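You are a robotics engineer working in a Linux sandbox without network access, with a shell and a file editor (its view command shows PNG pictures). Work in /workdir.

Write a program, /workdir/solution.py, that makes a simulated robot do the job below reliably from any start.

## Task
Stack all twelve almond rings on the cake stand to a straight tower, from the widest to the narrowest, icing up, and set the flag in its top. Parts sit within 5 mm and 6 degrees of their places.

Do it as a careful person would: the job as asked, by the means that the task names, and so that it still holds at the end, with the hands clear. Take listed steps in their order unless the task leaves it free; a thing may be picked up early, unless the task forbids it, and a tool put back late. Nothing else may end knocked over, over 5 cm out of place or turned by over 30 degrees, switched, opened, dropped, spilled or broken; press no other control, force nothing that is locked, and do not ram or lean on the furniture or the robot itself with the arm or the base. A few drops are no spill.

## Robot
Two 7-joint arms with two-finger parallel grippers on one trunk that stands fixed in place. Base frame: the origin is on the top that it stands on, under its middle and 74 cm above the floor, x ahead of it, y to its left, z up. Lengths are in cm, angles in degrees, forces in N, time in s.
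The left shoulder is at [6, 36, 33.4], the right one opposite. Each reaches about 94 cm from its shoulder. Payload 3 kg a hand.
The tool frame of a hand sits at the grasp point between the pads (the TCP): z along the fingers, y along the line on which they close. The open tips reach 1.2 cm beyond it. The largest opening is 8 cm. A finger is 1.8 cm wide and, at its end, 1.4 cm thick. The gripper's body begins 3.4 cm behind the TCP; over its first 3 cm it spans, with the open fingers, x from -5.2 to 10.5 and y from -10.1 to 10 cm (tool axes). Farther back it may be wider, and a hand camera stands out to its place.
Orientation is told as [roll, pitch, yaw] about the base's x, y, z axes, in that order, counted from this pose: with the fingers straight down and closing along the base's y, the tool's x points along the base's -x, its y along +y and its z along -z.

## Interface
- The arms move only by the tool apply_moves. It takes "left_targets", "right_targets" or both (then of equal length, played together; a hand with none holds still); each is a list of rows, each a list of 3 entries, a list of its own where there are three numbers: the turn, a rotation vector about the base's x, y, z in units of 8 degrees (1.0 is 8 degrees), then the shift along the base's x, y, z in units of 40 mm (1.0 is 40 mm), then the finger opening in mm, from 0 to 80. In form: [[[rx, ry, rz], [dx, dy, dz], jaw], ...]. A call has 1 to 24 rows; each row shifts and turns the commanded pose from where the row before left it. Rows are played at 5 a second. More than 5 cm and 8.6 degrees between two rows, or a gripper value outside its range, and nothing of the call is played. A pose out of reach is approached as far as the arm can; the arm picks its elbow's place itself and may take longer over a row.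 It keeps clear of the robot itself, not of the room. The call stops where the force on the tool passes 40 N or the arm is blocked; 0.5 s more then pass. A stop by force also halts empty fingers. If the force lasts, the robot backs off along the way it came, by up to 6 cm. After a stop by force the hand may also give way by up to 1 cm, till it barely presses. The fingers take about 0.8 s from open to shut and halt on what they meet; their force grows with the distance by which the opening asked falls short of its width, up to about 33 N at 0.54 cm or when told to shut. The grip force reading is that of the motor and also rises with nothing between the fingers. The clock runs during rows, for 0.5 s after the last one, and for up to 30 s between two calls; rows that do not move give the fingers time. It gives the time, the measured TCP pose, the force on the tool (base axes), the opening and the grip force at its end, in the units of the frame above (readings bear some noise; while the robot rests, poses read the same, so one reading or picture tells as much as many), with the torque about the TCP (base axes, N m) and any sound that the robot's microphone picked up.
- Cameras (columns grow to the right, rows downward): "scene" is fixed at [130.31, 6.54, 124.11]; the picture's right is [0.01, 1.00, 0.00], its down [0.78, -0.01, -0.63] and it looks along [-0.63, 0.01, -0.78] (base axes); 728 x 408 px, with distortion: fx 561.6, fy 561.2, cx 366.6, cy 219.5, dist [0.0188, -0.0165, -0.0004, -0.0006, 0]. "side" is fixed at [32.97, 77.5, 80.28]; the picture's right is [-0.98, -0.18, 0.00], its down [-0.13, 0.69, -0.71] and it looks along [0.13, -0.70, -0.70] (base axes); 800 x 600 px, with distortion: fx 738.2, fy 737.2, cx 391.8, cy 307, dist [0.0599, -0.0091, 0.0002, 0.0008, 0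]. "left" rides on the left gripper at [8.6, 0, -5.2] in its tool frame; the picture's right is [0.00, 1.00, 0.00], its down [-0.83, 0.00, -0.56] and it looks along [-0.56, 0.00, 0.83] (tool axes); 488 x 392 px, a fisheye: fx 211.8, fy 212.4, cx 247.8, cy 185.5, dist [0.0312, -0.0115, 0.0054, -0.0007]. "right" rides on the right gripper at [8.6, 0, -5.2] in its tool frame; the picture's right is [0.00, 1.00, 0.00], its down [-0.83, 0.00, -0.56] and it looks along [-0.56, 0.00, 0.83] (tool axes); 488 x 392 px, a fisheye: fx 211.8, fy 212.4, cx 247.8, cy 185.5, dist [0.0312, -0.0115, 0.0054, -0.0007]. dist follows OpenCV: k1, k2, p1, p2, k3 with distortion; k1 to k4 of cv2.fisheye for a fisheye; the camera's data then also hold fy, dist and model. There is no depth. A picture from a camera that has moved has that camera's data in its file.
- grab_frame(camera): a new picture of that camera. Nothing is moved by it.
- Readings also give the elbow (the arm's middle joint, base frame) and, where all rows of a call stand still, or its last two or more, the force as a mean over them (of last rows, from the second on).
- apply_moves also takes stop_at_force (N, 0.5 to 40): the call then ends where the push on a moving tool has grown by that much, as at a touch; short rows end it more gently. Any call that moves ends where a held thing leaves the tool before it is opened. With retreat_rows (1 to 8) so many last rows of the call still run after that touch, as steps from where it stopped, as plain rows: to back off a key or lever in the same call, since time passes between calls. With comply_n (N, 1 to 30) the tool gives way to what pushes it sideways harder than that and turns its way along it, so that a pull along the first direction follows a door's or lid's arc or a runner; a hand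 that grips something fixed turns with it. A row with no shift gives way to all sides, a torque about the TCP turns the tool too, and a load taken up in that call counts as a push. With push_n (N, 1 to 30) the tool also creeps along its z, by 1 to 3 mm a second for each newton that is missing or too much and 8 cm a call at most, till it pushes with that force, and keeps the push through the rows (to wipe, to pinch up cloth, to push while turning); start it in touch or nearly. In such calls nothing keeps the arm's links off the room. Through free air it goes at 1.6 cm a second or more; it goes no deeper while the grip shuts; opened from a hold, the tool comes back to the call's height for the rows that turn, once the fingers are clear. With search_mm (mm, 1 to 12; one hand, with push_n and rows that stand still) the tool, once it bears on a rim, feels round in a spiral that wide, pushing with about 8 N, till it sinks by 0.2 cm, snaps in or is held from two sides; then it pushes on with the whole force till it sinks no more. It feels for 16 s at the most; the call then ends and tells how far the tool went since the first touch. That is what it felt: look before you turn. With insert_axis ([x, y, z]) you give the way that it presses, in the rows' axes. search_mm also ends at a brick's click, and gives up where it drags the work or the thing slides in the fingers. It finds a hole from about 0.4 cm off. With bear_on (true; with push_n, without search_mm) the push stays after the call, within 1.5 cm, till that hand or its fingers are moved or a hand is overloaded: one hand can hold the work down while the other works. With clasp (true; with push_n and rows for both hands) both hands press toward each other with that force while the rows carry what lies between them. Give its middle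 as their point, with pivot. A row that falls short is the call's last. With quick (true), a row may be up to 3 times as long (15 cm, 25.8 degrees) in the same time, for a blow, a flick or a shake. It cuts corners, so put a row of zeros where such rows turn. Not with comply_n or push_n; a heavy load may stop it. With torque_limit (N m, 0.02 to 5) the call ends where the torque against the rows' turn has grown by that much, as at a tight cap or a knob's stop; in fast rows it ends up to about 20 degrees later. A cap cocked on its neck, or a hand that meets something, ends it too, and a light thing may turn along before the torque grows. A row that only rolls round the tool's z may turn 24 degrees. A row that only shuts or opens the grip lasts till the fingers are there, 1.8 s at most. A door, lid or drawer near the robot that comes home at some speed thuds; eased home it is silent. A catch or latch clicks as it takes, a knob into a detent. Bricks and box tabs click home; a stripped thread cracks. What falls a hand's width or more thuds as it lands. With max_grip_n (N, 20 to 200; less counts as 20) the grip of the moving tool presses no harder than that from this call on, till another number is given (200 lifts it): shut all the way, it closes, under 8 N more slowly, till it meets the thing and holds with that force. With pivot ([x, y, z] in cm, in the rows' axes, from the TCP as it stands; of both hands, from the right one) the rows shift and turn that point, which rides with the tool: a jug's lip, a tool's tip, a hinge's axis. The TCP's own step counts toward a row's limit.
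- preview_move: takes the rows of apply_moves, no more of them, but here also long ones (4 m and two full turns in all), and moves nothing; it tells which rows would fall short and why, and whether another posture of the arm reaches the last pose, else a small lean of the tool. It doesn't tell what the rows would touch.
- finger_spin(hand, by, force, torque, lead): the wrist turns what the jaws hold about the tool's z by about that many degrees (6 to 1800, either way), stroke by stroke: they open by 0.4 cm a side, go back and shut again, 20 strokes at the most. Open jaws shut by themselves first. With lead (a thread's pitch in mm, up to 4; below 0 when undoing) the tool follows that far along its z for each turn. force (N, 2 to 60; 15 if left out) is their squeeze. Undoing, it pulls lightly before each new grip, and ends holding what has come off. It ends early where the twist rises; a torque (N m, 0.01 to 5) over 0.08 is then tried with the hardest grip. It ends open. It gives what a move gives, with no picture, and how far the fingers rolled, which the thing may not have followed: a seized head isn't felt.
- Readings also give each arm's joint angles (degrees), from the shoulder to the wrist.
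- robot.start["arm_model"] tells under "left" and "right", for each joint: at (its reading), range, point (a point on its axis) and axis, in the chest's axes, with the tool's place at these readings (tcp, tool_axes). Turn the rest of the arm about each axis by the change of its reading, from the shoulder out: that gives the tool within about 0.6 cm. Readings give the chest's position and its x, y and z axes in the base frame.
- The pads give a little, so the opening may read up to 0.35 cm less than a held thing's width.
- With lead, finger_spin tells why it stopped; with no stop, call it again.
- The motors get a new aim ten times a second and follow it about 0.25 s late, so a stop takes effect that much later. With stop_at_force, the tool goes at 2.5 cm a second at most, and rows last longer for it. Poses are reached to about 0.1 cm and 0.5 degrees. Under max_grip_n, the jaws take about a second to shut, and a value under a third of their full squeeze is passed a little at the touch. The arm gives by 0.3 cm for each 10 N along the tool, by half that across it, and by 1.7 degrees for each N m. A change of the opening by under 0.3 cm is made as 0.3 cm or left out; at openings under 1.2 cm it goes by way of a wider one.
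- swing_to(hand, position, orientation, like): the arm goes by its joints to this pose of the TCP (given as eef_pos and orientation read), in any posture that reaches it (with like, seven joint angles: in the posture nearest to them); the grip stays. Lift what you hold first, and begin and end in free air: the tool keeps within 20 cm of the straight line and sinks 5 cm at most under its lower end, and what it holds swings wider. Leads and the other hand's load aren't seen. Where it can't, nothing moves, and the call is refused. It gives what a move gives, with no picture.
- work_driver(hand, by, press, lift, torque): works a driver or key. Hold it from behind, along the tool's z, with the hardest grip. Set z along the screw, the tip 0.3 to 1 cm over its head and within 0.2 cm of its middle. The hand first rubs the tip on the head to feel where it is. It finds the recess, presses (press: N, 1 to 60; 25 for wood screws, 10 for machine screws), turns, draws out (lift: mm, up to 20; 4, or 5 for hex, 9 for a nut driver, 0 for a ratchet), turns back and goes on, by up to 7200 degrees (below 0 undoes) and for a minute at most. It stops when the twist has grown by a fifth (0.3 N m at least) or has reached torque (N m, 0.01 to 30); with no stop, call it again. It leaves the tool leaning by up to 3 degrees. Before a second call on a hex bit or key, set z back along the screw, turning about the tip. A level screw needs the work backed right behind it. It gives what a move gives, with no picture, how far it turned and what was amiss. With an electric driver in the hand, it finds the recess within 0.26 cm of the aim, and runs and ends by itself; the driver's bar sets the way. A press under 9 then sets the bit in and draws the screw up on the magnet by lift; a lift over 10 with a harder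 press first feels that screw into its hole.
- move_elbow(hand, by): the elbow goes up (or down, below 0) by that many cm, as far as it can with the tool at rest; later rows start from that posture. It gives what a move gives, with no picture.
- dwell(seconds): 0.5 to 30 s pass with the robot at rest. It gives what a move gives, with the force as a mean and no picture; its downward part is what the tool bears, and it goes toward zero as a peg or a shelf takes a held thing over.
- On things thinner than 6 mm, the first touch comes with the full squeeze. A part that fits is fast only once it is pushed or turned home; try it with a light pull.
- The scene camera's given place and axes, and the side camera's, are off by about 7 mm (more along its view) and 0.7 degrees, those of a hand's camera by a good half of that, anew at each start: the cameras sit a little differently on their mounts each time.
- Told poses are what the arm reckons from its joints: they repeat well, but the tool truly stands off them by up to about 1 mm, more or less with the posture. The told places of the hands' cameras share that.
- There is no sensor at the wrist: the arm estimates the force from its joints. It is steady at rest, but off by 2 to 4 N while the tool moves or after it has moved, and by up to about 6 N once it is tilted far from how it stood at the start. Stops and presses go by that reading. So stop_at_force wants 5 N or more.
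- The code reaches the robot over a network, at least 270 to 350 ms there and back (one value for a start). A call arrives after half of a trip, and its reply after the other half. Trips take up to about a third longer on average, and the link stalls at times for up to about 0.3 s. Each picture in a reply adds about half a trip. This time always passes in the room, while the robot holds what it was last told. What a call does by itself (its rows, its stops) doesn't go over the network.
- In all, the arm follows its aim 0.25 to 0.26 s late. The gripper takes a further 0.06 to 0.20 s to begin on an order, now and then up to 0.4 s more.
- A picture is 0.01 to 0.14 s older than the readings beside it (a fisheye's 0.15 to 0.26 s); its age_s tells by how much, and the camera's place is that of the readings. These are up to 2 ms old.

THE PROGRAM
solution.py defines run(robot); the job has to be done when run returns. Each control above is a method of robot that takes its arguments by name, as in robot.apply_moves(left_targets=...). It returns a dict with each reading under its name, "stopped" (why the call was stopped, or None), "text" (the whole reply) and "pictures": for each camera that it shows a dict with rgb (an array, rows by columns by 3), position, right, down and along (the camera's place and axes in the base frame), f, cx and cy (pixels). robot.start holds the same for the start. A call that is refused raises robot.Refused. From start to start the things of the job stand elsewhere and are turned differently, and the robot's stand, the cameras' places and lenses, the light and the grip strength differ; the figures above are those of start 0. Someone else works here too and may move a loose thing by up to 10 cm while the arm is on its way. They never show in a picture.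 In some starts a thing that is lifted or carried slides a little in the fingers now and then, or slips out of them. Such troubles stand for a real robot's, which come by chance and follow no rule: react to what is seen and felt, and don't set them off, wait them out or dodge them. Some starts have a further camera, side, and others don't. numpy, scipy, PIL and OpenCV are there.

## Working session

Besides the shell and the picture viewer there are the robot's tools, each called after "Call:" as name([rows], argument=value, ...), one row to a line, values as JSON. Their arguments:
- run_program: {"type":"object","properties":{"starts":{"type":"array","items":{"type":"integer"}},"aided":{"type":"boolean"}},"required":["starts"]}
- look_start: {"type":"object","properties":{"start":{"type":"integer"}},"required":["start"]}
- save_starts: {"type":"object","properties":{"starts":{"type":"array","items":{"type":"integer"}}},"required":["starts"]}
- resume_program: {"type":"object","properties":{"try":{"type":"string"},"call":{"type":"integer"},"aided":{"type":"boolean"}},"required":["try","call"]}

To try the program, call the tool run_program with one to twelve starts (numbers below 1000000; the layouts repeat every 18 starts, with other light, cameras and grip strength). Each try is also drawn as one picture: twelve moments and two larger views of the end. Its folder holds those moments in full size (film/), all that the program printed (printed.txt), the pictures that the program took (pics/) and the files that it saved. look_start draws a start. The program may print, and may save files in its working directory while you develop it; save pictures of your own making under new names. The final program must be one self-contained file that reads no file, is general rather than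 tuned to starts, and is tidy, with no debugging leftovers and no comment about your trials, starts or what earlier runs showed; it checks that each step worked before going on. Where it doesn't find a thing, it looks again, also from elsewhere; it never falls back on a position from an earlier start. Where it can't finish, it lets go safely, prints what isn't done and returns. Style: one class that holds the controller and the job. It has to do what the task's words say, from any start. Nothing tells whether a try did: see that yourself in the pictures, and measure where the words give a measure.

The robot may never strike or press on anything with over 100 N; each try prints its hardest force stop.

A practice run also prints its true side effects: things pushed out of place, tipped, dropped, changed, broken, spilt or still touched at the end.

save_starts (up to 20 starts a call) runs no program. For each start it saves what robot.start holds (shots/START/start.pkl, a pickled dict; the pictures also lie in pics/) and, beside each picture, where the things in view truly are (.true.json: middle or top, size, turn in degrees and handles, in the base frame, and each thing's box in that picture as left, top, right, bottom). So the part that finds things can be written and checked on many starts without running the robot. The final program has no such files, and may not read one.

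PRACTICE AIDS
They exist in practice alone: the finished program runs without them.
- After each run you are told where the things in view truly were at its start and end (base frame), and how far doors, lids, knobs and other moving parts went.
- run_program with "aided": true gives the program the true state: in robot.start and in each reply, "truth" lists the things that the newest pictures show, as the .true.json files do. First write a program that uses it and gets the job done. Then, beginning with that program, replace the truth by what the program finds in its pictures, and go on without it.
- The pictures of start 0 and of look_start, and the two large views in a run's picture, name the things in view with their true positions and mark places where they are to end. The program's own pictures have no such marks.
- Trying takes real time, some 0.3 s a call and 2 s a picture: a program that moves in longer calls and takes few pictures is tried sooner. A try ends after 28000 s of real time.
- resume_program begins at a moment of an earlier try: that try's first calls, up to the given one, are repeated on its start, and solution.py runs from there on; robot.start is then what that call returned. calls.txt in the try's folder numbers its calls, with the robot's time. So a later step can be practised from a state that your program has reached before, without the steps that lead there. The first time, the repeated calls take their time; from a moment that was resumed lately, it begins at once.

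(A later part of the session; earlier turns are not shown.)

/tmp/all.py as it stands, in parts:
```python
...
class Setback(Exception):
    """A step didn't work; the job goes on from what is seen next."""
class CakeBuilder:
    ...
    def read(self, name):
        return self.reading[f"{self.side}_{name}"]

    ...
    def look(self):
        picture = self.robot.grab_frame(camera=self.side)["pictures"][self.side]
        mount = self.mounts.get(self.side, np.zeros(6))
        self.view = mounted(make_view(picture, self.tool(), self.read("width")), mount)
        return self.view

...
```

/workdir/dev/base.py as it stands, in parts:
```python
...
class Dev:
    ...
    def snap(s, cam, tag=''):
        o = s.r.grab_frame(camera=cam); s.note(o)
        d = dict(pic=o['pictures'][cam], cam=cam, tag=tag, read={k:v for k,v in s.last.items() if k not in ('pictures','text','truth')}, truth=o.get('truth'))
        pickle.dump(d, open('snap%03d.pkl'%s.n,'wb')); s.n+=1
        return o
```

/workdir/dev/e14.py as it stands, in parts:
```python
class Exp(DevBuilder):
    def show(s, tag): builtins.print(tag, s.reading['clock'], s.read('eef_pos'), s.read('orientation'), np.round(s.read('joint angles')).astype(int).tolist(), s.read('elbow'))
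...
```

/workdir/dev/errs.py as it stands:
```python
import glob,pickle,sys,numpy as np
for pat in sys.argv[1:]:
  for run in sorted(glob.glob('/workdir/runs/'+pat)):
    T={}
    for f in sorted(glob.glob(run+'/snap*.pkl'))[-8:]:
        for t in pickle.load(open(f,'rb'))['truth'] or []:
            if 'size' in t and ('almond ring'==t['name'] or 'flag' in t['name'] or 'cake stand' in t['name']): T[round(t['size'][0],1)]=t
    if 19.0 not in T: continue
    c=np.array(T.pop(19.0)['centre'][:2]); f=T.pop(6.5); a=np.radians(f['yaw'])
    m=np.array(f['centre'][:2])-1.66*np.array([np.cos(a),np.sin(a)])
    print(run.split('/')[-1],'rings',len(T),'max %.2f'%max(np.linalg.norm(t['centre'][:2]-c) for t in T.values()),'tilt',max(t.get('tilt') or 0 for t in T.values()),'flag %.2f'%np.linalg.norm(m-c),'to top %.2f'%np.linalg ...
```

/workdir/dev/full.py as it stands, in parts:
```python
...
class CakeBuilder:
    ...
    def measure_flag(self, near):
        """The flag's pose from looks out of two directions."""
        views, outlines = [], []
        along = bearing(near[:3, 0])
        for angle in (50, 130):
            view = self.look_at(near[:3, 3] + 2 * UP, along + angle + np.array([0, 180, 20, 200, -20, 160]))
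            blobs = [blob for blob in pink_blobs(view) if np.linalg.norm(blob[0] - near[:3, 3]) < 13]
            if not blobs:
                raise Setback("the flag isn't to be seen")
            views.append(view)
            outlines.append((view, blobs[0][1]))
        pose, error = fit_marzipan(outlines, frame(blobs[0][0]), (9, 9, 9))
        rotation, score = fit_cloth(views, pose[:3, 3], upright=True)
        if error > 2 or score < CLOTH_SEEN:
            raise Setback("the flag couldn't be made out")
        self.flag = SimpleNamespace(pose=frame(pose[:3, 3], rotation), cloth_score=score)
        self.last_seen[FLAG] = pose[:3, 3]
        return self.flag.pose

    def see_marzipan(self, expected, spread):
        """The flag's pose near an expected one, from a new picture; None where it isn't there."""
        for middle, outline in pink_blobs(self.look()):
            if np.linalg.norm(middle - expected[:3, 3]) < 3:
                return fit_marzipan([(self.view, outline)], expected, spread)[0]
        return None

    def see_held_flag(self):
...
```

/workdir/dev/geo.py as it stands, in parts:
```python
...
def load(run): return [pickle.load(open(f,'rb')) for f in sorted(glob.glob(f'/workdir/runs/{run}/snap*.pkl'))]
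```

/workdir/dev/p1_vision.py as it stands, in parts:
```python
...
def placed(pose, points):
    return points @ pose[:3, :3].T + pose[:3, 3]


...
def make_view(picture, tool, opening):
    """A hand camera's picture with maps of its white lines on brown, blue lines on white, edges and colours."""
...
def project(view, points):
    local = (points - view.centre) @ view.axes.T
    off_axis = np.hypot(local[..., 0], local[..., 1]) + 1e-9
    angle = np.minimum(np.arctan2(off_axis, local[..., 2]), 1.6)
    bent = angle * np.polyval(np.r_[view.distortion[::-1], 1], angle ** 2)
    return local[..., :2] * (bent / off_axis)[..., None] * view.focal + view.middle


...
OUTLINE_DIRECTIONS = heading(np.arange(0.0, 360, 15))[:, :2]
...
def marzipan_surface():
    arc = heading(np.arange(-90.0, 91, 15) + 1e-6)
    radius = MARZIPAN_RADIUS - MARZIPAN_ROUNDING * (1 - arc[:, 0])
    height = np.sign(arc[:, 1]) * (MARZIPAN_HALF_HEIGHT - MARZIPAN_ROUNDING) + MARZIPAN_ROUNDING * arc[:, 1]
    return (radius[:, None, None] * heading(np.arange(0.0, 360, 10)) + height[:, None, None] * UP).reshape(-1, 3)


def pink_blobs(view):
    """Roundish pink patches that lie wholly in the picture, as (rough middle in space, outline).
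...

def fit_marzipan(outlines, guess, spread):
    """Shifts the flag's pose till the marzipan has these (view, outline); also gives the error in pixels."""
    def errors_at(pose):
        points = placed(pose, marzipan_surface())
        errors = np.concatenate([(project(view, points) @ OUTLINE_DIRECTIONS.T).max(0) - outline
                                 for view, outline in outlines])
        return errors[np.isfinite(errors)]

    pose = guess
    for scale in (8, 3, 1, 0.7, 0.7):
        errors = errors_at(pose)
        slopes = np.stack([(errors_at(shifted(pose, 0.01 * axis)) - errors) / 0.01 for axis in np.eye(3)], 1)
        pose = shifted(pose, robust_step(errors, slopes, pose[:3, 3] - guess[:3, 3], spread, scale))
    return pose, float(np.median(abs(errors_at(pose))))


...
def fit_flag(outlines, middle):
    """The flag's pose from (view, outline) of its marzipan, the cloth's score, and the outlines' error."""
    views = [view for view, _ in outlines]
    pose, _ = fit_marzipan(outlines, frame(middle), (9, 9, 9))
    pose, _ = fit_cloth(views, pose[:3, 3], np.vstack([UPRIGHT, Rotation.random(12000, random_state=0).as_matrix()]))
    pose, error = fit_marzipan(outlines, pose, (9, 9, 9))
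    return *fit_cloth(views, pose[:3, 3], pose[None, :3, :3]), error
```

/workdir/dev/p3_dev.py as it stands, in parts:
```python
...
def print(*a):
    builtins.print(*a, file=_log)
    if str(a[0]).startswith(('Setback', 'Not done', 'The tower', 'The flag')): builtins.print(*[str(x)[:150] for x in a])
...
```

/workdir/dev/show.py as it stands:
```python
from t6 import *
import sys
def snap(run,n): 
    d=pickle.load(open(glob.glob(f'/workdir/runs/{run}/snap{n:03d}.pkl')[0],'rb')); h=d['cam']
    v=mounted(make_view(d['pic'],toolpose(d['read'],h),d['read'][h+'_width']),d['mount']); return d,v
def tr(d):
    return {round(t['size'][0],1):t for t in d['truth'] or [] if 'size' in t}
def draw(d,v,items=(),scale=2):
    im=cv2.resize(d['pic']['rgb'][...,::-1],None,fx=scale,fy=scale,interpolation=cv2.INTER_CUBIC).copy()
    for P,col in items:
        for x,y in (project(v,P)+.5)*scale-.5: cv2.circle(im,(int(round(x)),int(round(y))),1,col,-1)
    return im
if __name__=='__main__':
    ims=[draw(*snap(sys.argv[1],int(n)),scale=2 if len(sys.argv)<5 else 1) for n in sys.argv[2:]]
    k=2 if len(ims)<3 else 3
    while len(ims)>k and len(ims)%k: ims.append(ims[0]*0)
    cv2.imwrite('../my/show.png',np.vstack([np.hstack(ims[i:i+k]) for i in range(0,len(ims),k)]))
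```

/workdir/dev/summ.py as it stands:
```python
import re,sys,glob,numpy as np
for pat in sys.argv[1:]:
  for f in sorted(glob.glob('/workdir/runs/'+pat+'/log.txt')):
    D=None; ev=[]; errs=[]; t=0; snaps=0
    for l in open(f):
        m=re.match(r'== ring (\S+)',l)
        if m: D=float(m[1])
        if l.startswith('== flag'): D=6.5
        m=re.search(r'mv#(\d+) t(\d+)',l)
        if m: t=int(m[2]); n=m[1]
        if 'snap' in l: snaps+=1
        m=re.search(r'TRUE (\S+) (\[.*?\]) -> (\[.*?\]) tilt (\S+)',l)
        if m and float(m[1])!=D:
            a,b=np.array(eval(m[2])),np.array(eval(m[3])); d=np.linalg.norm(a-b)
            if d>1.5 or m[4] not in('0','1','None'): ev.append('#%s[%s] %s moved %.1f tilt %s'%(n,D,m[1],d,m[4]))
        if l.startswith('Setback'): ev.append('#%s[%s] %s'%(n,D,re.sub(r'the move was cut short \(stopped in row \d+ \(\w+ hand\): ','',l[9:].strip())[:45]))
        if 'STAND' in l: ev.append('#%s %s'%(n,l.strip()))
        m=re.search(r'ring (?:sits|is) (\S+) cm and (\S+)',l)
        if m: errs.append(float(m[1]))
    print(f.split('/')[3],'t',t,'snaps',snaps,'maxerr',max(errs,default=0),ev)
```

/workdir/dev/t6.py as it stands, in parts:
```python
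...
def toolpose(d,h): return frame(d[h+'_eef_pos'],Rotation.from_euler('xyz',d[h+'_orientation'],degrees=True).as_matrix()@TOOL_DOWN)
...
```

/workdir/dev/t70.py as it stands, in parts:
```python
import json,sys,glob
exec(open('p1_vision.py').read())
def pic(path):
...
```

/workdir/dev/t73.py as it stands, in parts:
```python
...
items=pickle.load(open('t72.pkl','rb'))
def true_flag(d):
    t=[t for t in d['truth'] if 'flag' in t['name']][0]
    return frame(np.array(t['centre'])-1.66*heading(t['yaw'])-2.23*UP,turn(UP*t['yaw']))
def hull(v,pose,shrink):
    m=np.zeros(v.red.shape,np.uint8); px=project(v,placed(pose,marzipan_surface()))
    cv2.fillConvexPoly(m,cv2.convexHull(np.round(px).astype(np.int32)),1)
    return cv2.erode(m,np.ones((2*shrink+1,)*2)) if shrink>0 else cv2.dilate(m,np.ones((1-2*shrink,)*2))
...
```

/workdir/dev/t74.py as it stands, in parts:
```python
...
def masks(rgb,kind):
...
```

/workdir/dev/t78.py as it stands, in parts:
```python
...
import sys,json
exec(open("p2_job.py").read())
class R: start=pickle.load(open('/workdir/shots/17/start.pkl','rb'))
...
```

Call:
run_program(starts=[1107,1108,200,201,202,203,204,205,206,207,208,209], aided=true)

```text
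start 1107: the program ran to its end; ended at 574 s after 357 calls; force stops 0; side effects: none; picture: runs/087_start1107/film.png
truly, at the start (base frame, cm): china cake stand middle [38.9, 6.6, 1.7], turned 51.0 degrees; almond ring middle [11.1, -17.5, 1.1], turned 49.0 degrees; almond ring middle [59.3, 37.1, 1.1], turned 90.0 degrees; almond ring middle [30.9, -15.8, 1.1], turned 123.0 degrees; almond ring middle [62.8, 17.7, 1.1], turned 164.0 degrees; almond ring middle [72.1, 29.2, 1.1], turned -159.0 degrees; almond ring middle [20.1, -4.7, 1.1], turned -126.0 degrees; almond ring middle [49.2, 26.9, 1.1], turned -85.0 degrees; almond ring middle [23.2, -29.5, 1.1], turned -141.0 degrees; almond ring middle [11.1, -17.5, 1.1], turned -15.0 degrees; almond ring middle [59.3, 37.1, 1.1], turned 26.0 degrees; almond ring middle [30.9, -15.8, 1.1], turned 59.0 degrees; almond ring middle [62.8, 17.7, 1.1], turned 100.0 degrees; marzipan top with flag middle [53.7, 18.7, 4.2], turned 63.0 degrees; almond ring tray middle [60.4, 27.2, 0.7], turned 53.0 degrees
truly, at the end (base frame, cm): china cake stand middle [38.9, 6.6, 1.7], turned 51.0 degrees; almond ring middle [38.9, 6.5, 4.1], turned 95.0 degrees; almond ring middle [38.8, 6.5, 5.4], turned 48.0 degrees; almond ring middle [38.9, 6.6, 6.7], turned 139.0 degrees; almond ring middle [38.9, 6.5, 8.0], turned 142.0 degrees; almond ring middle [38.9, 6.6, 9.3], turned 171.0 degrees; almond ring middle [39.0, 6.6, 10.5], turned -89.0 degrees; almond ring middle [38.8, 6.6, 11.8], turned -118.0 degrees; almond ring middle [38.9, 6.6, 13.1], turned -110.0 degrees; almond ring middle [38.9, 6.5, 14.4], turned 37.0 degrees; almond ring middle [39.0, 6.6, 15.7], turned -20.0 degrees; almond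 ring middle [39.0, 6.6, 17.0], turned 82.0 degrees; almond ring middle [38.8, 6.6, 18.3], turned 130.0 degrees; marzipan top with flag middle [40.1, 7.7, 21.8], turned 44.0 degrees; almond ring sheet middle [20.5, -16.8, 0.4], turned 49.0 degrees
The flag is 17.57 cm (z -17.60) and 0.5 degrees off its place.
The flag is 0.04 cm (z -0.03) and 0.6 degrees off its place.
The tower stands and the flag is set.

start 1108: the program ran to its end; ended at 606 s after 369 calls; force stops 0; side effects: none; picture: runs/087_start1108/film.png
truly, at the start (base frame, cm): china cake stand middle [37.1, 6.7, 1.7], turned 45.0 degrees; almond ring middle [9.5, -16.1, 1.1], turned 50.0 degrees; almond ring middle [58.3, 35.0, 1.1], turned 92.0 degrees; almond ring middle [29.3, -14.0, 1.1], turned 124.0 degrees; almond ring middle [62.6, 15.8, 1.1], turned 166.0 degrees; almond ring middle [71.5, 27.7, 1.1], turned -157.0 degrees; almond ring middle [18.3, -3.1, 1.1], turned -125.0 degrees; almond ring middle [48.6, 24.5, 1.1], turned -83.0 degrees; almond ring middle [18.5, -29.1, 1.1], turned -116.0 degrees; almond ring middle [9.5, -16.1, 1.1], turned -14.0 degrees; almond ring middle [58.3, 35.0, 1.1], turned 28.0 degrees; almond ring middle [29.3, -14.0, 1.1], turned 60.0 degrees; almond ring middle [62.6, 15.8, 1.1], turned 102.0 degrees; marzipan top with flag middle [53.4, 16.5, 4.2], turned 65.0 degrees; almond ring tray middle [59.8, 25.3, 0.7], turned 55.0 degrees
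truly, at the end (base frame, cm): china cake stand middle [37.1, 6.7, 1.7], turned 45.0 degrees; almond ring middle [37.2, 6.8, 4.1], turned 100.0 degrees; almond ring middle [37.1, 6.7, 5.4], turned 63.0 degrees; almond ring middle [37.1, 6.7, 6.7], turned 147.0 degrees; almond ring middle [37.1, 6.7, 8.0], turned 137.0 degrees; almond ring middle [37.1, 6.7, 9.3], turned 160.0 degrees; almond ring middle [37.1, 6.8, 10.5], turned -67.0 degrees; almond ring middle [37.1, 6.7, 11.8], turned -105.0 degrees; almond ring middle [37.1, 6.6, 13.1], turned -79.0 degrees; almond ring middle [37.1, 6.8, 14.4], turned 25.0 degrees; almond ring middle [37.1, 6.7, 15.7], turned -15.0 degrees; almond ring middle [37.2, 6.6, 17.0], turned 87.0 degrees; almond ring middle [37.1, 6.8, 18.3], turned 85.0 degrees; marzipan top with flag middle [38.3, 7.9, 21.8], turned 45.0 degrees; almond ring sheet middle [18.9, -15.2, 0.4], turned 50.0 degrees
The flag is 17.60 cm (z -17.55) and 0.6 degrees off its place.
The flag is 0.01 cm (z 0.04) and 0.6 degrees off its place.
The tower stands and the flag is set.

start 200: the program ran to its end; ended at 540 s after 339 calls; force stops 0; side effects: none; picture: runs/087_start200/film.png
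truly, at the start (base frame, cm): china cake stand middle [37.8, 6.5, 1.7], turned 43.0 degrees; almond ring middle [10.5, -18.1, 1.1], turned 52.0 degrees; almond ring middle [61.8, 35.1, 1.1], turned 79.0 degrees; almond ring middle [30.2, -15.4, 1.1], turned 126.0 degrees; almond ring middle [61.4, 15.4, 1.1], turned 153.0 degrees; almond ring middle [72.9, 24.8, 1.1], turned -170.0 degrees; almond ring middle [18.9, -4.9, 1.1], turned -123.0 degrees; almond ring middle [49.9, 27.1, 1.1], turned -96.0 degrees; almond ring middle [21.3, -29.2, 1.1], turned -49.0 degrees; almond ring middle [10.5, -18.1, 1.1], turned -12.0 degrees; almond ring middle [61.8, 35.1, 1.1], turned 15.0 degrees; almond ring middle [30.2, -15.4, 1.1], turned 62.0 degrees; almond ring middle [61.4, 15.4, 1.1], turned 89.0 degrees; marzipan top with flag middle [52.7, 18.1, 4.2], turned 52.0 degrees; almond ring tray middle [61.0, 25.2, 0.7], turned 42.0 degrees; almond ring sheet middle [19.9, -16.9, 0.4], turned 52.0 degrees
truly, at the end (base frame, cm): china cake stand middle [37.8, 6.5, 1.7], turned 43.0 degrees; almond ring middle [37.8, 6.5, 4.1], turned 101.0 degrees; almond ring middle [37.8, 6.5, 5.4], turned 39.0 degrees; almond ring middle [37.8, 6.5, 6.7], turned 139.0 degrees; almond ring middle [37.8, 6.4, 8.0], turned 133.0 degrees; almond ring middle [37.8, 6.5, 9.3], turned 156.0 degrees; almond ring middle [37.8, 6.5, 10.5], turned -97.0 degrees; almond ring middle [37.8, 6.4, 11.8], turned -130.0 degrees; almond ring middle [37.8, 6.5, 13.1], turned -19.0 degrees; almond ring middle [37.9, 6.4, 14.4], turned 35.0 degrees; almond ring middle [37.9, 6.4, 15.7], turned -29.0 degrees; almond ring middle [37.8, 6.5, 17.0], turned 88.0 degrees; almond ring middle [37.9, 6.5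, 18.3], turned 70.0 degrees; marzipan top with flag middle [39.3, 7.3, 21.8], turned 29.0 degrees; almond ring sheet middle [19.8, -16.9, 0.4], turned 52.0 degrees
The flag is 17.26 cm (z -17.53) and 0.6 degrees off its place.
The flag is 0.10 cm (z 0.05) and 1.0 degrees off its place.
The tower stands and the flag is set.

start 201: the program ran to its end; ended at 604 s after 377 calls; force stops 0; side effects: none; picture: runs/087_start201/film.png
truly, at the start (base frame, cm): china cake stand middle [37.1, 6.7, 1.7], turned 45.0 degrees; almond ring middle [9.3, -14.8, 1.1], turned 48.0 degrees; almond ring middle [60.9, 35.9, 1.1], turned 75.0 degrees; almond ring middle [29.2, -13.4, 1.1], turned 122.0 degrees; almond ring middle [59.1, 16.3, 1.1], turned 149.0 degrees; almond ring middle [71.1, 24.9, 1.1], turned -174.0 degrees; almond ring middle [18.6, -2.2, 1.1], turned -127.0 degrees; almond ring middle [48.4, 28.8, 1.1], turned -100.0 degrees; almond ring middle [19.4, -24.9, 1.1], turned 165.0 degrees; almond ring middle [9.3, -14.8, 1.1], turned -16.0 degrees; almond ring middle [60.9, 35.9, 1.1], turned 11.0 degrees; almond ring middle [29.2, -13.4, 1.1], turned 58.0 degrees; almond ring middle [59.1, 16.3, 1.1], turned 85.0 degrees; marzipan top with flag middle [50.5, 19.7, 4.2], turned 48.0 degrees; almond ring tray middle [59.3, 26.1, 0.7], turned 38.0 degrees
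truly, at the end (base frame, cm): china cake stand middle [37.1, 6.7, 1.7], turned 45.0 degrees; almond ring middle [37.1, 6.7, 4.1], turned 91.0 degrees; almond ring middle [37.2, 6.7, 5.4], turned 37.0 degrees; almond ring middle [37.1, 6.7, 6.7], turned 145.0 degrees; almond ring middle [37.1, 6.6, 8.0], turned 135.0 degrees; almond ring middle [37.1, 6.7, 9.3], turned 144.0 degrees; almond ring middle [37.1, 6.7, 10.5], turned -67.0 degrees; almond ring middle [37.1, 6.7, 11.8], turned -128.0 degrees; almond ring middle [37.1, 6.7, 13.1], turned 177.0 degrees; almond ring middle [37.1, 6.6, 14.4], turned 32.0 degrees; almond ring middle [37.1, 6.6, 15.7], turned -30.0 degrees; almond ring middle [37.1, 6.7, 17.0], turned 73.0 degrees; almond ring middle [37.1, 6.7, 18.3], turned 55.0 degrees; marzipan top with flag middle [38.5, 7.6, 21.8], turned 31.0 degrees; almond ring sheet middle [18.8, -14.2, 0.4], turned 48.0 degrees; almond ring tray middle [59.3, 26.1, 0.7], turned 38.0 degrees
truly, parts that move: pink cake box left inner wall turns from 90 (shut) to 0 (open) degrees: 0 at the start, 0 to 0 on the way, 0 at the end; pink cake box left front ear turns from 90 (shut) to 0 (open) degrees: -0 at the start, -0 to -0 on the way, -0 at the end
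The flag is 17.01 cm (z -17.61) and 0.6 degrees off its place.
The flag is 0.08 cm (z -0.08) and 0.8 degrees off its place.
The tower stands and the flag is set.

start 202: the program ran to its end; ended at 486 s after 317 calls; force stops 0; side effects: none; picture: runs/087_start202/film.png
truly, at the start (base frame, cm): china cake stand middle [37.9, 6.4, 1.7], turned 50.0 degrees; almond ring middle [8.6, -15.4, 1.1], turned 48.0 degrees; almond ring middle [60.0, 36.7, 1.1], turned 81.0 degrees; almond ring middle [28.5, -13.9, 1.1], turned 122.0 degrees; almond ring middle [60.4, 17.1, 1.1], turned 155.0 degrees; almond ring middle [71.5, 27.0, 1.1], turned -168.0 degrees; almond ring middle [17.8, -2.7, 1.1], turned -127.0 degrees; almond ring middle [48.4, 28.3, 1.1], turned -94.0 degrees; almond ring middle [18.8, -29.2, 1.1], turned 118.0 degrees; almond ring middle [8.6, -15.4, 1.1], turned -16.0 degrees; almond ring middle [60.0, 36.7, 1.1], turned 17.0 degrees; almond ring middle [28.5, -13.9, 1.1], turned 58.0 degrees; almond ring middle [60.4, 17.1, 1.1], turned 91.0 degrees; marzipan top with flag middle [51.6, 19.5, 4.2], turned 54.0 degrees; almond ring tray middle [59.6, 26.9, 0.7], turned 44.0 degrees
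truly, at the end (base frame, cm): china cake stand middle [37.9, 6.4, 1.7], turned 50.0 degrees; almond ring middle [37.9, 6.3, 4.1], turned 81.0 degrees; almond ring middle [37.9, 6.4, 5.4], turned 36.0 degrees; almond ring middle [37.9, 6.4, 6.7], turned 150.0 degrees; almond ring middle [37.9, 6.4, 8.0], turned 125.0 degrees; almond ring middle [37.9, 6.3, 9.3], turned 150.0 degrees; almond ring middle [38.0, 6.4, 10.5], turned -97.0 degrees; almond ring middle [37.9, 6.3, 11.8], turned -131.0 degrees; almond ring middle [38.0, 6.2, 13.1], turned 145.0 degrees; almond ring middle [37.9, 6.4, 14.4], turned 13.0 degrees; almond ring middle [37.9, 6.4, 15.7], turned -35.0 degrees; almond ring middle [37.9, 6.4, 17.0], turned 77.0 degrees; almond ring middle [37.9, 6.4, 18.3], turned 70.0 degrees; marzipan top with flag middle [39.1, 7.5, 21.8], turned 43.0 degrees; almond ring sheet middle [18.0, -14.8, 0.4], turned 48.0 degrees
The flag is 17.29 cm (z -17.57) and 0.4 degrees off its place.
The flag is 0.10 cm (z 0.00) and 0.6 degrees off its place.
The tower stands and the flag is set.

start 203: the program ran to its end; ended at 549 s after 357 calls; force stops 0; side effects: none; picture: runs/087_start203/film.png
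truly, at the start (base frame, cm): china cake stand middle [36.3, 5.8, 1.7], turned 46.0 degrees; almond ring middle [10.1, -17.7, 1.1], turned 46.0 degrees; almond ring middle [57.8, 37.4, 1.1], turned 87.0 degrees; almond ring middle [30.0, -16.9, 1.1], turned 120.0 degrees; almond ring middle [60.4, 17.9, 1.1], turned 161.0 degrees; almond ring middle [70.3, 28.9, 1.1], turned -162.0 degrees; almond ring middle [19.7, -5.4, 1.1], turned -129.0 degrees; almond ring middle [47.3, 27.7, 1.1], turned -88.0 degrees; almond ring middle [19.8, -29.8, 1.1], turned -55.0 degrees; almond ring middle [10.1, -17.7, 1.1], turned -18.0 degrees; almond ring middle [57.8, 37.4, 1.1], turned 23.0 degrees; almond ring middle [30.0, -16.9, 1.1], turned 56.0 degrees; almond ring middle [60.4, 17.9, 1.1], turned 97.0 degrees; marzipan top with flag middle [51.3, 19.3, 4.2], turned 60.0 degrees; almond ring tray middle [58.5, 27.5, 0.7], turned 50.0 degrees; almond ring sheet middle [19.5, -17.4, 0.4], turned 46.0 degrees
truly, at the end (base frame, cm): china cake stand middle [36.3, 5.8, 1.7], turned 46.0 degrees; almond ring middle [36.3, 5.8, 4.1], turned 89.0 degrees; almond ring middle [36.2, 5.8, 5.4], turned 43.0 degrees; almond ring middle [36.3, 5.8, 6.7], turned 144.0 degrees; almond ring middle [36.3, 5.8, 8.0], turned 132.0 degrees; almond ring middle [36.3, 5.9, 9.3], turned 154.0 degrees; almond ring middle [36.3, 5.8, 10.5], turned -102.0 degrees; almond ring middle [36.3, 5.7, 11.8], turned -113.0 degrees; almond ring middle [36.2, 5.7, 13.1], turned -27.0 degrees; almond ring middle [36.3, 5.7, 14.4], turned 25.0 degrees; almond ring middle [36.3, 5.7, 15.7], turned -25.0 degrees; almond ring middle [36.2, 5.7, 17.0], turned 92.0 degrees; almond ring middle [36.2, 5.7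, 18.3], turned 130.0 degrees; marzipan top with flag middle [37.4, 6.9, 21.8], turned 45.0 degrees; almond ring tray middle [58.5, 27.5, 0.7], turned 50.0 degrees
Setback: the move was cut short (stopped in row 4 (left hand): the held thing left the tool; the commanded pose is now the measured one).
The flag is 18.62 cm (z -17.57) and 0.9 degrees off its place.
The flag is 0.11 cm (z -0.17) and 1.1 degrees off its place.
The tower stands and the flag is set.

start 204: the program ran to its end; ended at 521 s after 332 calls; force stops 0; side effects: none; picture: runs/087_start204/film.png
truly, at the start (base frame, cm): china cake stand middle [37.1, 6.7, 1.7], turned 45.0 degrees; almond ring middle [8.8, -15.1, 1.1], turned 47.0 degrees; almond ring middle [57.5, 37.3, 1.1], turned 90.0 degrees; almond ring middle [28.8, -13.9, 1.1], turned 121.0 degrees; almond ring middle [61.1, 17.9, 1.1], turned 164.0 degrees; almond ring middle [70.4, 29.4, 1.1], turned -159.0 degrees; almond ring middle [17.0, -2.4, 1.1], turned 62.0 degrees; almond ring middle [47.4, 27.1, 1.1], turned -85.0 degrees; almond ring middle [18.8, -27.0, 1.1], turned -54.0 degrees; almond ring middle [8.8, -15.1, 1.1], turned -17.0 degrees; almond ring middle [57.5, 37.3, 1.1], turned 26.0 degrees; almond ring middle [28.8, -13.9, 1.1], turned 57.0 degrees; almond ring middle [61.1, 17.9, 1.1], turned 100.0 degrees; marzipan top with flag middle [51.9, 18.9, 4.2], turned 63.0 degrees; almond ring tray middle [58.7, 27.4, 0.7], turned 53.0 degrees
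truly, at the end (base frame, cm): china cake stand middle [37.1, 6.7, 1.7], turned 45.0 degrees; almond ring middle [37.2, 6.7, 4.1], turned 107.0 degrees; almond ring middle [37.1, 6.7, 5.4], turned 33.0 degrees; almond ring middle [37.2, 6.8, 6.7], turned 141.0 degrees; almond ring middle [37.1, 6.7, 8.0], turned 140.0 degrees; almond ring middle [37.1, 6.6, 9.3], turned 156.0 degrees; almond ring middle [37.1, 6.7, 10.5], turned 94.0 degrees; almond ring middle [37.0, 6.6, 11.8], turned -121.0 degrees; almond ring middle [37.2, 6.7, 13.1], turned -16.0 degrees; almond ring middle [37.2, 6.6, 14.4], turned 23.0 degrees; almond ring middle [37.1, 6.6, 15.7], turned -20.0 degrees; almond ring middle [37.2, 6.7, 17.0], turned 85.0 degrees; almond ring middle [37.0, 6.7, 18.3], turned 130.0 degrees; marzipan top with flag middle [38.3, 7.8, 21.8], turned 44.0 degrees; almond ring sheet middle [18.3, -14.6, 0.4], turned 47.0 degrees
The flag is 17.68 cm (z -17.57) and 0.5 degrees off its place.
The flag is 0.12 cm (z 0.00) and 0.1 degrees off its place.
The tower stands and the flag is set.

start 205: the program ran to its end; ended at 478 s after 316 calls; force stops 0; side effects: none; picture: runs/087_start205/film.png
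truly, at the start (base frame, cm): china cake stand middle [38.4, 6.0, 1.7], turned 48.0 degrees; almond ring middle [9.2, -13.2, 1.1], turned 45.0 degrees; almond ring middle [58.7, 35.3, 1.1], turned 90.0 degrees; almond ring middle [29.1, -12.9, 1.1], turned 119.0 degrees; almond ring middle [62.0, 15.9, 1.1], turned 164.0 degrees; almond ring middle [71.5, 27.3, 1.1], turned -159.0 degrees; almond ring middle [19.2, -1.1, 1.1], turned -130.0 degrees; almond ring middle [48.5, 25.3, 1.1], turned -85.0 degrees; almond ring middle [18.1, -28.1, 1.1], turned -19.0 degrees; almond ring middle [9.2, -13.2, 1.1], turned -19.0 degrees; almond ring middle [58.7, 35.3, 1.1], turned 26.0 degrees; almond ring middle [29.1, -12.9, 1.1], turned 55.0 degrees; almond ring middle [62.0, 15.9, 1.1], turned 100.0 degrees; marzipan top with flag middle [52.9, 17.0, 4.2], turned 63.0 degrees; almond ring tray middle [59.8, 25.5, 0.7], turned 53.0 degrees
truly, at the end (base frame, cm): china cake stand middle [38.4, 6.0, 1.7], turned 48.0 degrees; almond ring middle [38.3, 5.9, 4.1], turned 77.0 degrees; almond ring middle [38.4, 6.0, 5.4], turned 52.0 degrees; almond ring middle [38.4, 6.0, 6.7], turned 149.0 degrees; almond ring middle [38.4, 5.9, 8.0], turned -167.0 degrees; almond ring middle [38.4, 6.0, 9.3], turned 174.0 degrees; almond ring middle [38.4, 5.9, 10.5], turned -77.0 degrees; almond ring middle [38.3, 5.9, 11.8], turned -110.0 degrees; almond ring middle [38.4, 5.9, 13.1], turned 13.0 degrees; almond ring middle [38.4, 5.9, 14.4], turned 22.0 degrees; almond ring middle [38.4, 6.0, 15.7], turned 10.0 degrees; almond ring middle [38.4, 5.9, 17.0], turned 72.0 degrees; almond ring middle [38.4, 5.9, 18.3], turned 75.0 degrees; marzipan top with flag middle [39.6,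 7.0, 21.8], turned 44.0 degrees; almond ring sheet middle [18.7, -13.1, 0.4], turned 45.0 degrees
The flag is 16.74 cm (z -17.63) and 0.7 degrees off its place.
The flag is 0.08 cm (z 0.03) and 0.0 degrees off its place.
The tower stands and the flag is set.

start 206: the program ran to its end; ended at 518 s after 324 calls; force stops 0; side effects: none; picture: runs/087_start206/film.png
truly, at the start (base frame, cm): china cake stand middle [37.1, 6.7, 1.7], turned 45.0 degrees; almond ring middle [9.1, -16.1, 1.1], turned 51.0 degrees; almond ring middle [63.3, 34.5, 1.1], turned 69.0 degrees; almond ring middle [28.9, -13.7, 1.1], turned 125.0 degrees; almond ring middle [59.8, 15.1, 1.1], turned 143.0 degrees; almond ring middle [72.6, 22.6, 1.1], turned -180.0 degrees; almond ring middle [17.8, -3.0, 1.1], turned -124.0 degrees; almond ring middle [50.3, 28.5, 1.1], turned -106.0 degrees; almond ring middle [19.3, -24.2, 1.1], turned 148.0 degrees; almond ring middle [9.1, -16.1, 1.1], turned -13.0 degrees; almond ring middle [63.3, 34.5, 1.1], turned 5.0 degrees; almond ring middle [28.9, -13.7, 1.1], turned 61.0 degrees; almond ring middle [59.8, 15.1, 1.1], turned 79.0 degrees; marzipan top with flag middle [51.6, 19.3, 4.2], turned 42.0 degrees; almond ring tray middle [60.9, 24.9, 0.7], turned 32.0 degrees
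truly, at the end (base frame, cm): china cake stand middle [37.1, 6.7, 1.7], turned 45.0 degrees; almond ring middle [37.1, 6.7, 4.1], turned 92.0 degrees; almond ring middle [37.2, 6.7, 5.4], turned 31.0 degrees; almond ring middle [37.2, 6.7, 6.7], turned 150.0 degrees; almond ring middle [37.1, 6.7, 8.0], turned 118.0 degrees; almond ring middle [37.2, 6.8, 9.3], turned 150.0 degrees; almond ring middle [37.1, 6.7, 10.5], turned -98.0 degrees; almond ring middle [37.2, 6.7, 11.8], turned -135.0 degrees; almond ring middle [37.1, 6.7, 13.1], turned 156.0 degrees; almond ring middle [37.1, 6.7, 14.4], turned 25.0 degrees; almond ring middle [37.1, 6.7, 15.7], turned -35.0 degrees; almond ring middle [37.1, 6.7, 17.0], turned 87.0 degrees; almond ring middle [37.2, 6.7, 18.3], turned 55.0 degrees; marzipan top with flag middle [38.5, 7.5, 21.8], turned 30.0 degrees; almond ring sheet middle [18.5, -15.0, 0.4], turned 51.0 degrees
The flag is 17.44 cm (z -17.52) and 0.0 degrees off its place.
The flag is 0.18 cm (z 0.06) and 0.9 degrees off its place.
The tower stands and the flag is set.

start 207: the program ran to its end; ended at 495 s after 333 calls; force stops 0; side effects: none; picture: runs/087_start207/film.png
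truly, at the start (base frame, cm): china cake stand middle [38.9, 6.6, 1.7], turned 51.0 degrees; almond ring middle [11.1, -17.5, 1.1], turned 49.0 degrees; almond ring middle [59.3, 37.1, 1.1], turned 90.0 degrees; almond ring middle [30.9, -15.8, 1.1], turned 123.0 degrees; almond ring middle [62.8, 17.7, 1.1], turned 164.0 degrees; almond ring middle [72.1, 29.2, 1.1], turned -159.0 degrees; almond ring middle [20.1, -4.7, 1.1], turned -126.0 degrees; almond ring middle [49.2, 26.9, 1.1], turned -85.0 degrees; almond ring middle [23.2, -29.5, 1.1], turned -141.0 degrees; almond ring middle [11.1, -17.5, 1.1], turned -15.0 degrees; almond ring middle [59.3, 37.1, 1.1], turned 26.0 degrees; almond ring middle [30.9, -15.8, 1.1], turned 59.0 degrees; almond ring middle [62.8, 17.7, 1.1], turned 100.0 degrees; marzipan top with flag middle [53.7, 18.7, 4.2], turned 63.0 degrees; almond ring tray middle [60.4, 27.2, 0.7], turned 53.0 degrees
truly, at the end (base frame, cm): china cake stand middle [38.9, 6.6, 1.7], turned 51.0 degrees; almond ring middle [38.8, 6.6, 4.1], turned 94.0 degrees; almond ring middle [38.9, 6.6, 5.4], turned 48.0 degrees; almond ring middle [38.9, 6.5, 6.7], turned 149.0 degrees; almond ring middle [38.9, 6.6, 8.0], turned 142.0 degrees; almond ring middle [38.8, 6.6, 9.3], turned 170.0 degrees; almond ring middle [38.8, 6.6, 10.5], turned -93.0 degrees; almond ring middle [38.8, 6.5, 11.8], turned -115.0 degrees; almond ring middle [38.9, 6.5, 13.1], turned -111.0 degrees; almond ring middle [38.9, 6.5, 14.4], turned 22.0 degrees; almond ring middle [38.9, 6.5, 15.7], turned -19.0 degrees; almond ring middle [38.9, 6.6, 17.0], turned 82.0 degrees; almond ring middle [38.9, 6.5, 18.3], turned 70.0 degrees; marzipan top with flag middle [40.1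, 7.7, 21.8], turned 44.0 degrees; almond ring sheet middle [20.5, -16.8, 0.4], turned 49.0 degrees
truly, parts that move: pink cake box left front ear turns from 90 (shut) to 0 (open) degrees: -0 at the start, -0 to -0 on the way, -0 at the end; pink cake box right front ear turns from 90 (shut) to 0 (open) degrees: -0 at the start, -0 to -0 on the way, -0 at the end
The flag is 17.57 cm (z -17.57) and 0.8 degrees off its place.
The flag is 0.07 cm (z 0.02) and 1.0 degrees off its place.
The tower stands and the flag is set.

start 208: the program ran to its end; ended at 460 s after 305 calls; force stops 0; side effects: none; picture: runs/087_start208/film.png
truly, at the start (base frame, cm): china cake stand middle [37.1, 6.7, 1.7], turned 45.0 degrees; almond ring middle [9.5, -16.1, 1.1], turned 50.0 degrees; almond ring middle [58.3, 35.0, 1.1], turned 92.0 degrees; almond ring middle [29.3, -14.0, 1.1], turned 124.0 degrees; almond ring middle [62.6, 15.8, 1.1], turned 166.0 degrees; almond ring middle [71.5, 27.7, 1.1], turned -157.0 degrees; almond ring middle [18.3, -3.1, 1.1], turned -125.0 degrees; almond ring middle [48.6, 24.5, 1.1], turned -83.0 degrees; almond ring middle [18.5, -29.1, 1.1], turned -116.0 degrees; almond ring middle [9.5, -16.1, 1.1], turned -14.0 degrees; almond ring middle [58.3, 35.0, 1.1], turned 28.0 degrees; almond ring middle [29.3, -14.0, 1.1], turned 60.0 degrees; almond ring middle [62.6, 15.8, 1.1], turned 102.0 degrees; marzipan top with flag middle [53.4, 16.4, 4.2], turned 65.0 degrees; almond ring tray middle [59.8, 25.2, 0.7], turned 55.0 degrees; almond ring sheet middle [18.9, -15.2, 0.4], turned 50.0 degrees
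truly, at the end (base frame, cm): china cake stand middle [37.1, 6.7, 1.7], turned 45.0 degrees; almond ring middle [37.1, 6.7, 4.1], turned 90.0 degrees; almond ring middle [37.1, 6.7, 5.4], turned 48.0 degrees; almond ring middle [37.1, 6.7, 6.7], turned 148.0 degrees; almond ring middle [37.1, 6.7, 8.0], turned 147.0 degrees; almond ring middle [37.1, 6.7, 9.3], turned 166.0 degrees; almond ring middle [37.0, 6.7, 10.5], turned -97.0 degrees; almond ring middle [37.1, 6.6, 11.8], turned -107.0 degrees; almond ring middle [37.1, 6.6, 13.1], turned -79.0 degrees; almond ring middle [37.1, 6.7, 14.4], turned 32.0 degrees; almond ring middle [37.1, 6.7, 15.7], turned -10.0 degrees; almond ring middle [37.1, 6.7, 17.0], turned 87.0 degrees; almond ring middle [37.1, 6.7, 18.3], turned 130.0 degrees; marzipan top with flag middle [38.3, 7.9, 21.8], turned 45.0 degrees; almond ring sheet middle [18.9, -15.2, 0.4], turned 50.0 degrees
The flag is 17.60 cm (z -17.66) and 0.6 degrees off its place.
The flag is 0.01 cm (z -0.03) and 0.8 degrees off its place.
The tower stands and the flag is set.

start 209: the program ran to its end; ended at 584 s after 364 calls; force stops 0; side effects: none; picture: runs/087_start209/film.png
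truly, at the start (base frame, cm): china cake stand middle [38.3, 5.6, 1.7], turned -129.0 degrees; almond ring middle [9.6, -17.4, 1.1], turned 49.0 degrees; almond ring middle [62.6, 36.3, 1.1], turned 74.0 degrees; almond ring middle [29.5, -15.4, 1.1], turned 123.0 degrees; almond ring middle [60.6, 16.8, 1.1], turned 148.0 degrees; almond ring middle [72.8, 25.2, 1.1], turned -175.0 degrees; almond ring middle [18.6, -4.5, 1.1], turned -126.0 degrees; almond ring middle [50.1, 29.4, 1.1], turned -101.0 degrees; almond ring middle [21.4, -28.2, 1.1], turned 28.0 degrees; almond ring middle [9.6, -17.4, 1.1], turned -15.0 degrees; almond ring middle [62.6, 36.3, 1.1], turned 10.0 degrees; almond ring middle [29.5, -15.4, 1.1], turned 59.0 degrees; almond ring middle [60.6, 16.8, 1.1], turned 84.0 degrees; marzipan top with flag middle [52.2, 20.2, 4.2], turned 47.0 degrees; almond ring tray middle [61.0, 26.6, 0.7], turned 37.0 degrees
truly, at the end (base frame, cm): china cake stand middle [38.3, 5.6, 1.7], turned -129.0 degrees; almond ring middle [38.2, 5.6, 4.1], turned 100.0 degrees; almond ring middle [38.3, 5.5, 5.4], turned 21.0 degrees; almond ring middle [38.3, 5.6, 6.7], turned 139.0 degrees; almond ring middle [38.2, 5.5, 8.0], turned 120.0 degrees; almond ring middle [38.3, 5.6, 9.3], turned 148.0 degrees; almond ring middle [38.3, 5.6, 10.5], turned -90.0 degrees; almond ring middle [38.3, 5.5, 11.8], turned -130.0 degrees; almond ring middle [38.3, 5.5, 13.1], turned 59.0 degrees; almond ring middle [38.3, 5.5, 14.4], turned 18.0 degrees; almond ring middle [38.3, 5.5, 15.7], turned -50.0 degrees; almond ring middle [38.3, 5.4, 17.0], turned 77.0 degrees; almond ring middle [38.2, 5.6, 18.3], turned 55.0 degrees; marzipan top with flag middle [39.7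, 6.3, 21.8], turned 29.0 degrees; almond ring sheet middle [19.1, -16.5, 0.4], turned 49.0 degrees
Setback: the move was cut short (stopped in row 8 (left hand): the held thing left the tool; the commanded pose is now the measured one).
The flag is 18.51 cm (z -17.59) and 0.6 degrees off its place.
The flag is 0.10 cm (z 0.04) and 0.9 degrees off its place.
The tower stands and the flag is set.
```

```bash
cd /workdir/dev; python3 summ.py '087*'; python3 errs.py '087*'; cat > t81.py <<'E'
from t73 import *
best=[]
for run in ('087_start201','087_start207','087_start208','087_start203'):
    for f in sorted(glob.glob(f'../runs/{run}/snap*.pkl')):
        d=pickle.load(open(f,'rb')); h=d['cam']; v=make_view(d['pic'],toolpose(d['read'],h),2)
        t=[t for t in d['truth'] if 'flag' in t['name']]; m=v.pink.copy()
        if t: m[hull(v,true_flag(d),-10)>0]=0
        box=[t['centre'] for t in d['truth'] if 'box' in t['name']]
        best.append((int(m.sum()),f,box))
best.sort(reverse=True); ims=[]
for n,f,box in best[:4]:
    print(n,f,box); d=pickle.load(open(f,'rb')); v=make_view(d['pic'],np.eye(4),2); im=d['pic']['rgb'][...,::-1].copy(); m=im.copy(); m[v.pink>0]=(0,255,0); ims.append(np.vstack([im,m]))
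cv2.imwrite('../my/show.png',np.hstack(ims)); print([b for b in best if b[2]][:3])
E
python3 t81.py
```

```text
087_start1107 t 574 snaps 89 maxerr 0 []
087_start1108 t 606 snaps 80 maxerr 0 []
087_start200 t 539 snaps 89 maxerr 0 []
087_start201 t 604 snaps 85 maxerr 0 []
087_start202 t 486 snaps 82 maxerr 0 []
087_start203 t 549 snaps 87 maxerr 0 ['#248[6.0] the held thing left the tool; the commanded p']
087_start204 t 521 snaps 86 maxerr 0 []
087_start205 t 477 snaps 83 maxerr 0 []
087_start206 t 517 snaps 81 maxerr 0 []
087_start207 t 494 snaps 89 maxerr 0 []
087_start208 t 459 snaps 80 maxerr 0 []
087_start209 t 583 snaps 97 maxerr 0 ['#265[6.8] the held thing left the tool; the commanded p']
087_start1107 rings 12 max 0.14 tilt 0 flag 0.05 to top 0.12 z 21.8 tilt 1
087_start1108 rings 12 max 0.14 tilt 0 flag 0.04 to top 0.08 z 21.8 tilt 1
087_start200 rings 12 max 0.14 tilt 0 flag 0.05 to top 0.05 z 21.8 tilt 0
087_start201 rings 12 max 0.10 tilt 0 flag 0.05 to top 0.05 z 21.8 tilt 0
087_start202 rings 12 max 0.22 tilt 0 flag 0.04 to top 0.04 z 21.8 tilt 0
087_start203 rings 12 max 0.14 tilt 0 flag 0.10 to top 0.04 z 21.8 tilt 0
087_start204 rings 12 max 0.14 tilt 0 flag 0.05 to top 0.12 z 21.8 tilt 0
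087_start205 rings 12 max 0.14 tilt 0 flag 0.15 to top 0.05 z 21.8 tilt 0
087_start206 rings 12 max 0.14 tilt 0 flag 0.05 to top 0.14 z 21.8 tilt 1
087_start207 rings 12 max 0.14 tilt 0 flag 0.05 to top 0.05 z 21.8 tilt 0
087_start208 rings 12 max 0.10 tilt 0 flag 0.04 to top 0.04 z 21.8 tilt 1
087_start209 rings 12 max 0.20 tilt 0 flag 0.12 to top 0.12 z 21.8 tilt 0
714 ../runs/087_start203/snap086.pkl []
109 ../runs/087_start207/snap065.pkl []
96 ../runs/087_start207/snap064.pkl []
67 ../runs/087_start201/snap073.pkl []
[(0, '../runs/087_start207/snap073.pkl', [[26.4, -7.2, -35.9]]), (0, '../runs/087_start207/snap072.pkl', [[26.4, -7.2, -35.9]]), (0, '../runs/087_start207/snap062.pkl', [[26.4, -7.2, -35.9]])]
```

View /workdir/my/show.png

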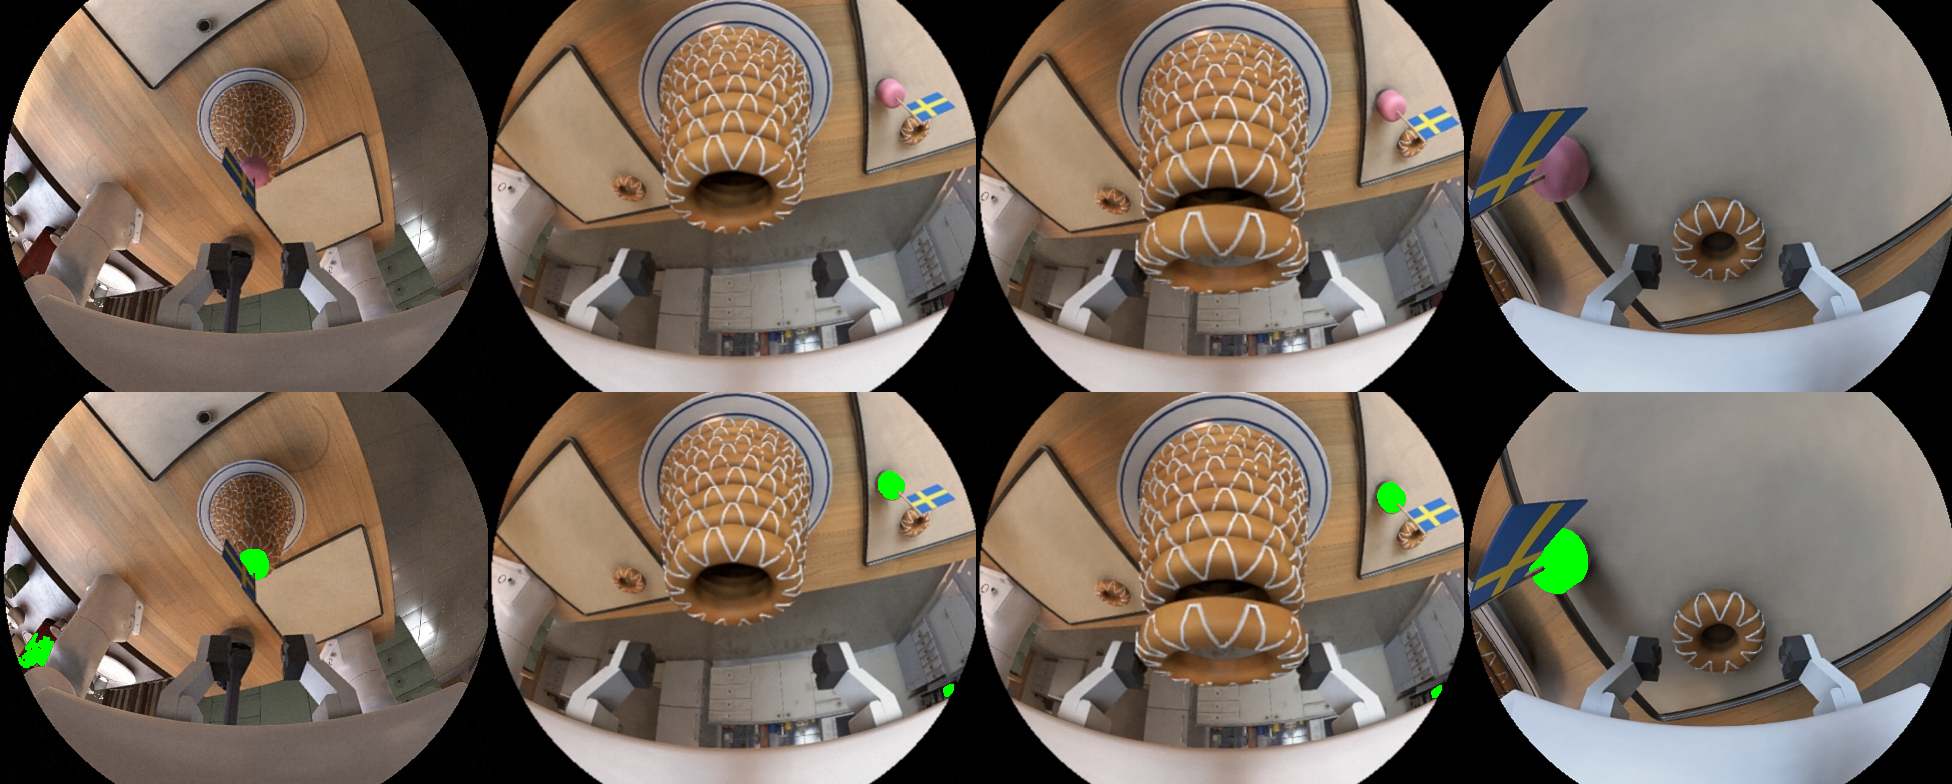

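```bash
cd /workdir/dev; python3 - <<'E'
s=open('p2_job.py').read()
def rep(a,b):
    global s
    assert s.count(a)==1,a; s=s.replace(a,b)
rep('''            blobs = [blob for blob in pink_blobs(view) if np.linalg.norm(blob[0] - near[:3, 3]) < 13]
            outlines += [(view, outline) for _, outline in blobs[:1]]
        if len(outlines) < 2:
            self.flag = None
            raise Setback("the flag isn't to be seen")
        pose, score, error = fit_flag(outlines, blobs[0][0])
''','''            middle, outline = nearest_blob(view, near[:3, 3], 13)
            if outline is None:
                self.flag = None
                raise Setback("the flag isn't to be seen")
            outlines.append((view, outline))
        pose, score, error = fit_flag(outlines, middle)
''')
rep('''        for middle, outline in pink_blobs(self.look()):
            if np.linalg.norm(middle - expected[:3, 3]) < 3:
                return fit_marzipan([(self.view, outline)], expected, (0.3, 0.3, 0.3))[0]
        return None
''','''        _, outline = nearest_blob(self.look(), expected[:3, 3], 3)
        return None if outline is None else fit_marzipan([(self.view, outline)], expected, (0.3, 0.3, 0.3))[0]
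''')
open('p2_job.py','w').write(s)
s=open('p1_vision.py').read()
rep('''def fit_marzipan(''','''def nearest_blob(view, point, reach):
    """The pink patch nearest to a point; (None, None) if there is none within reach of it."""
    blobs = [blob for blob in pink_blobs(view) if np.linalg.norm(blob[0] - point) < reach]
    return min(blobs, key=lambda blob: np.linalg.norm(blob[0] - point), default=(None, None))


def fit_marzipan(''')
open('p1_vision.py','w').write(s)
E
cat > t82.py <<'E'
from t74 import *
kinds=[(0.26,0.05,-0.2,x) for x in (0.8,0.7,0.62,0.55)]
gains=[(1,1,1),(1.12,1,0.86)]
res={}
for run,n,k in items[::2]:
    d,v=snap(run,n); pose=true_flag(d); far=hull(v,pose,-10)==0
    for g in gains:
        rgb=np.clip(d['pic']['rgb']*np.array(g),0,255)
        for kind in kinds:
            v.pink=masks(rgb,kind); _,o=nearest_blob(v,pose[:3,3],4); e=np.nan
            if o is not None:
                model=(project(v,placed(pose,marzipan_surface()))@OUTLINE_DIRECTIONS.T).max(0); r=o-model; ok=np.isfinite(r)
                A=OUTLINE_DIRECTIONS[ok]; s=np.linalg.lstsq(A,r[ok],rcond=None)[0]; e=np.sqrt(np.mean((r[ok]-A@s)**2))
            res.setdefault((g,kind),[]).append((e,v.pink[far].sum()))
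for (g,kind),x in res.items():
    x=np.array(x); print(g,kind,'miss',np.isnan(x[:,0]).sum(),np.nanpercentile(x[:,0],[50,90,99]).round(2),'stray px',int(x[:,1].sum()))
E
python3 t82.py
```

```text
(1, 1, 1) (0.26, 0.05, -0.2, 0.8) miss 0 [0.5  0.75 1.89] stray px 4625
(1, 1, 1) (0.26, 0.05, -0.2, 0.7) miss 0 [0.5  0.75 1.89] stray px 1825
(1, 1, 1) (0.26, 0.05, -0.2, 0.62) miss 0 [0.5  0.75 1.89] stray px 454
(1, 1, 1) (0.26, 0.05, -0.2, 0.55) miss 0 [0.5  0.75 1.89] stray px 85
(1.12, 1, 0.86) (0.26, 0.05, -0.2, 0.8) miss 1 [0.52 0.81 2.28] stray px 875
(1.12, 1, 0.86) (0.26, 0.05, -0.2, 0.7) miss 1 [0.52 0.81 2.28] stray px 190
(1.12, 1, 0.86) (0.26, 0.05, -0.2, 0.62) miss 7 [0.53 0.84 2.29] stray px 60
(1.12, 1, 0.86) (0.26, 0.05, -0.2, 0.55) miss 101 [0.63 1.72 4.63] stray px 0
```

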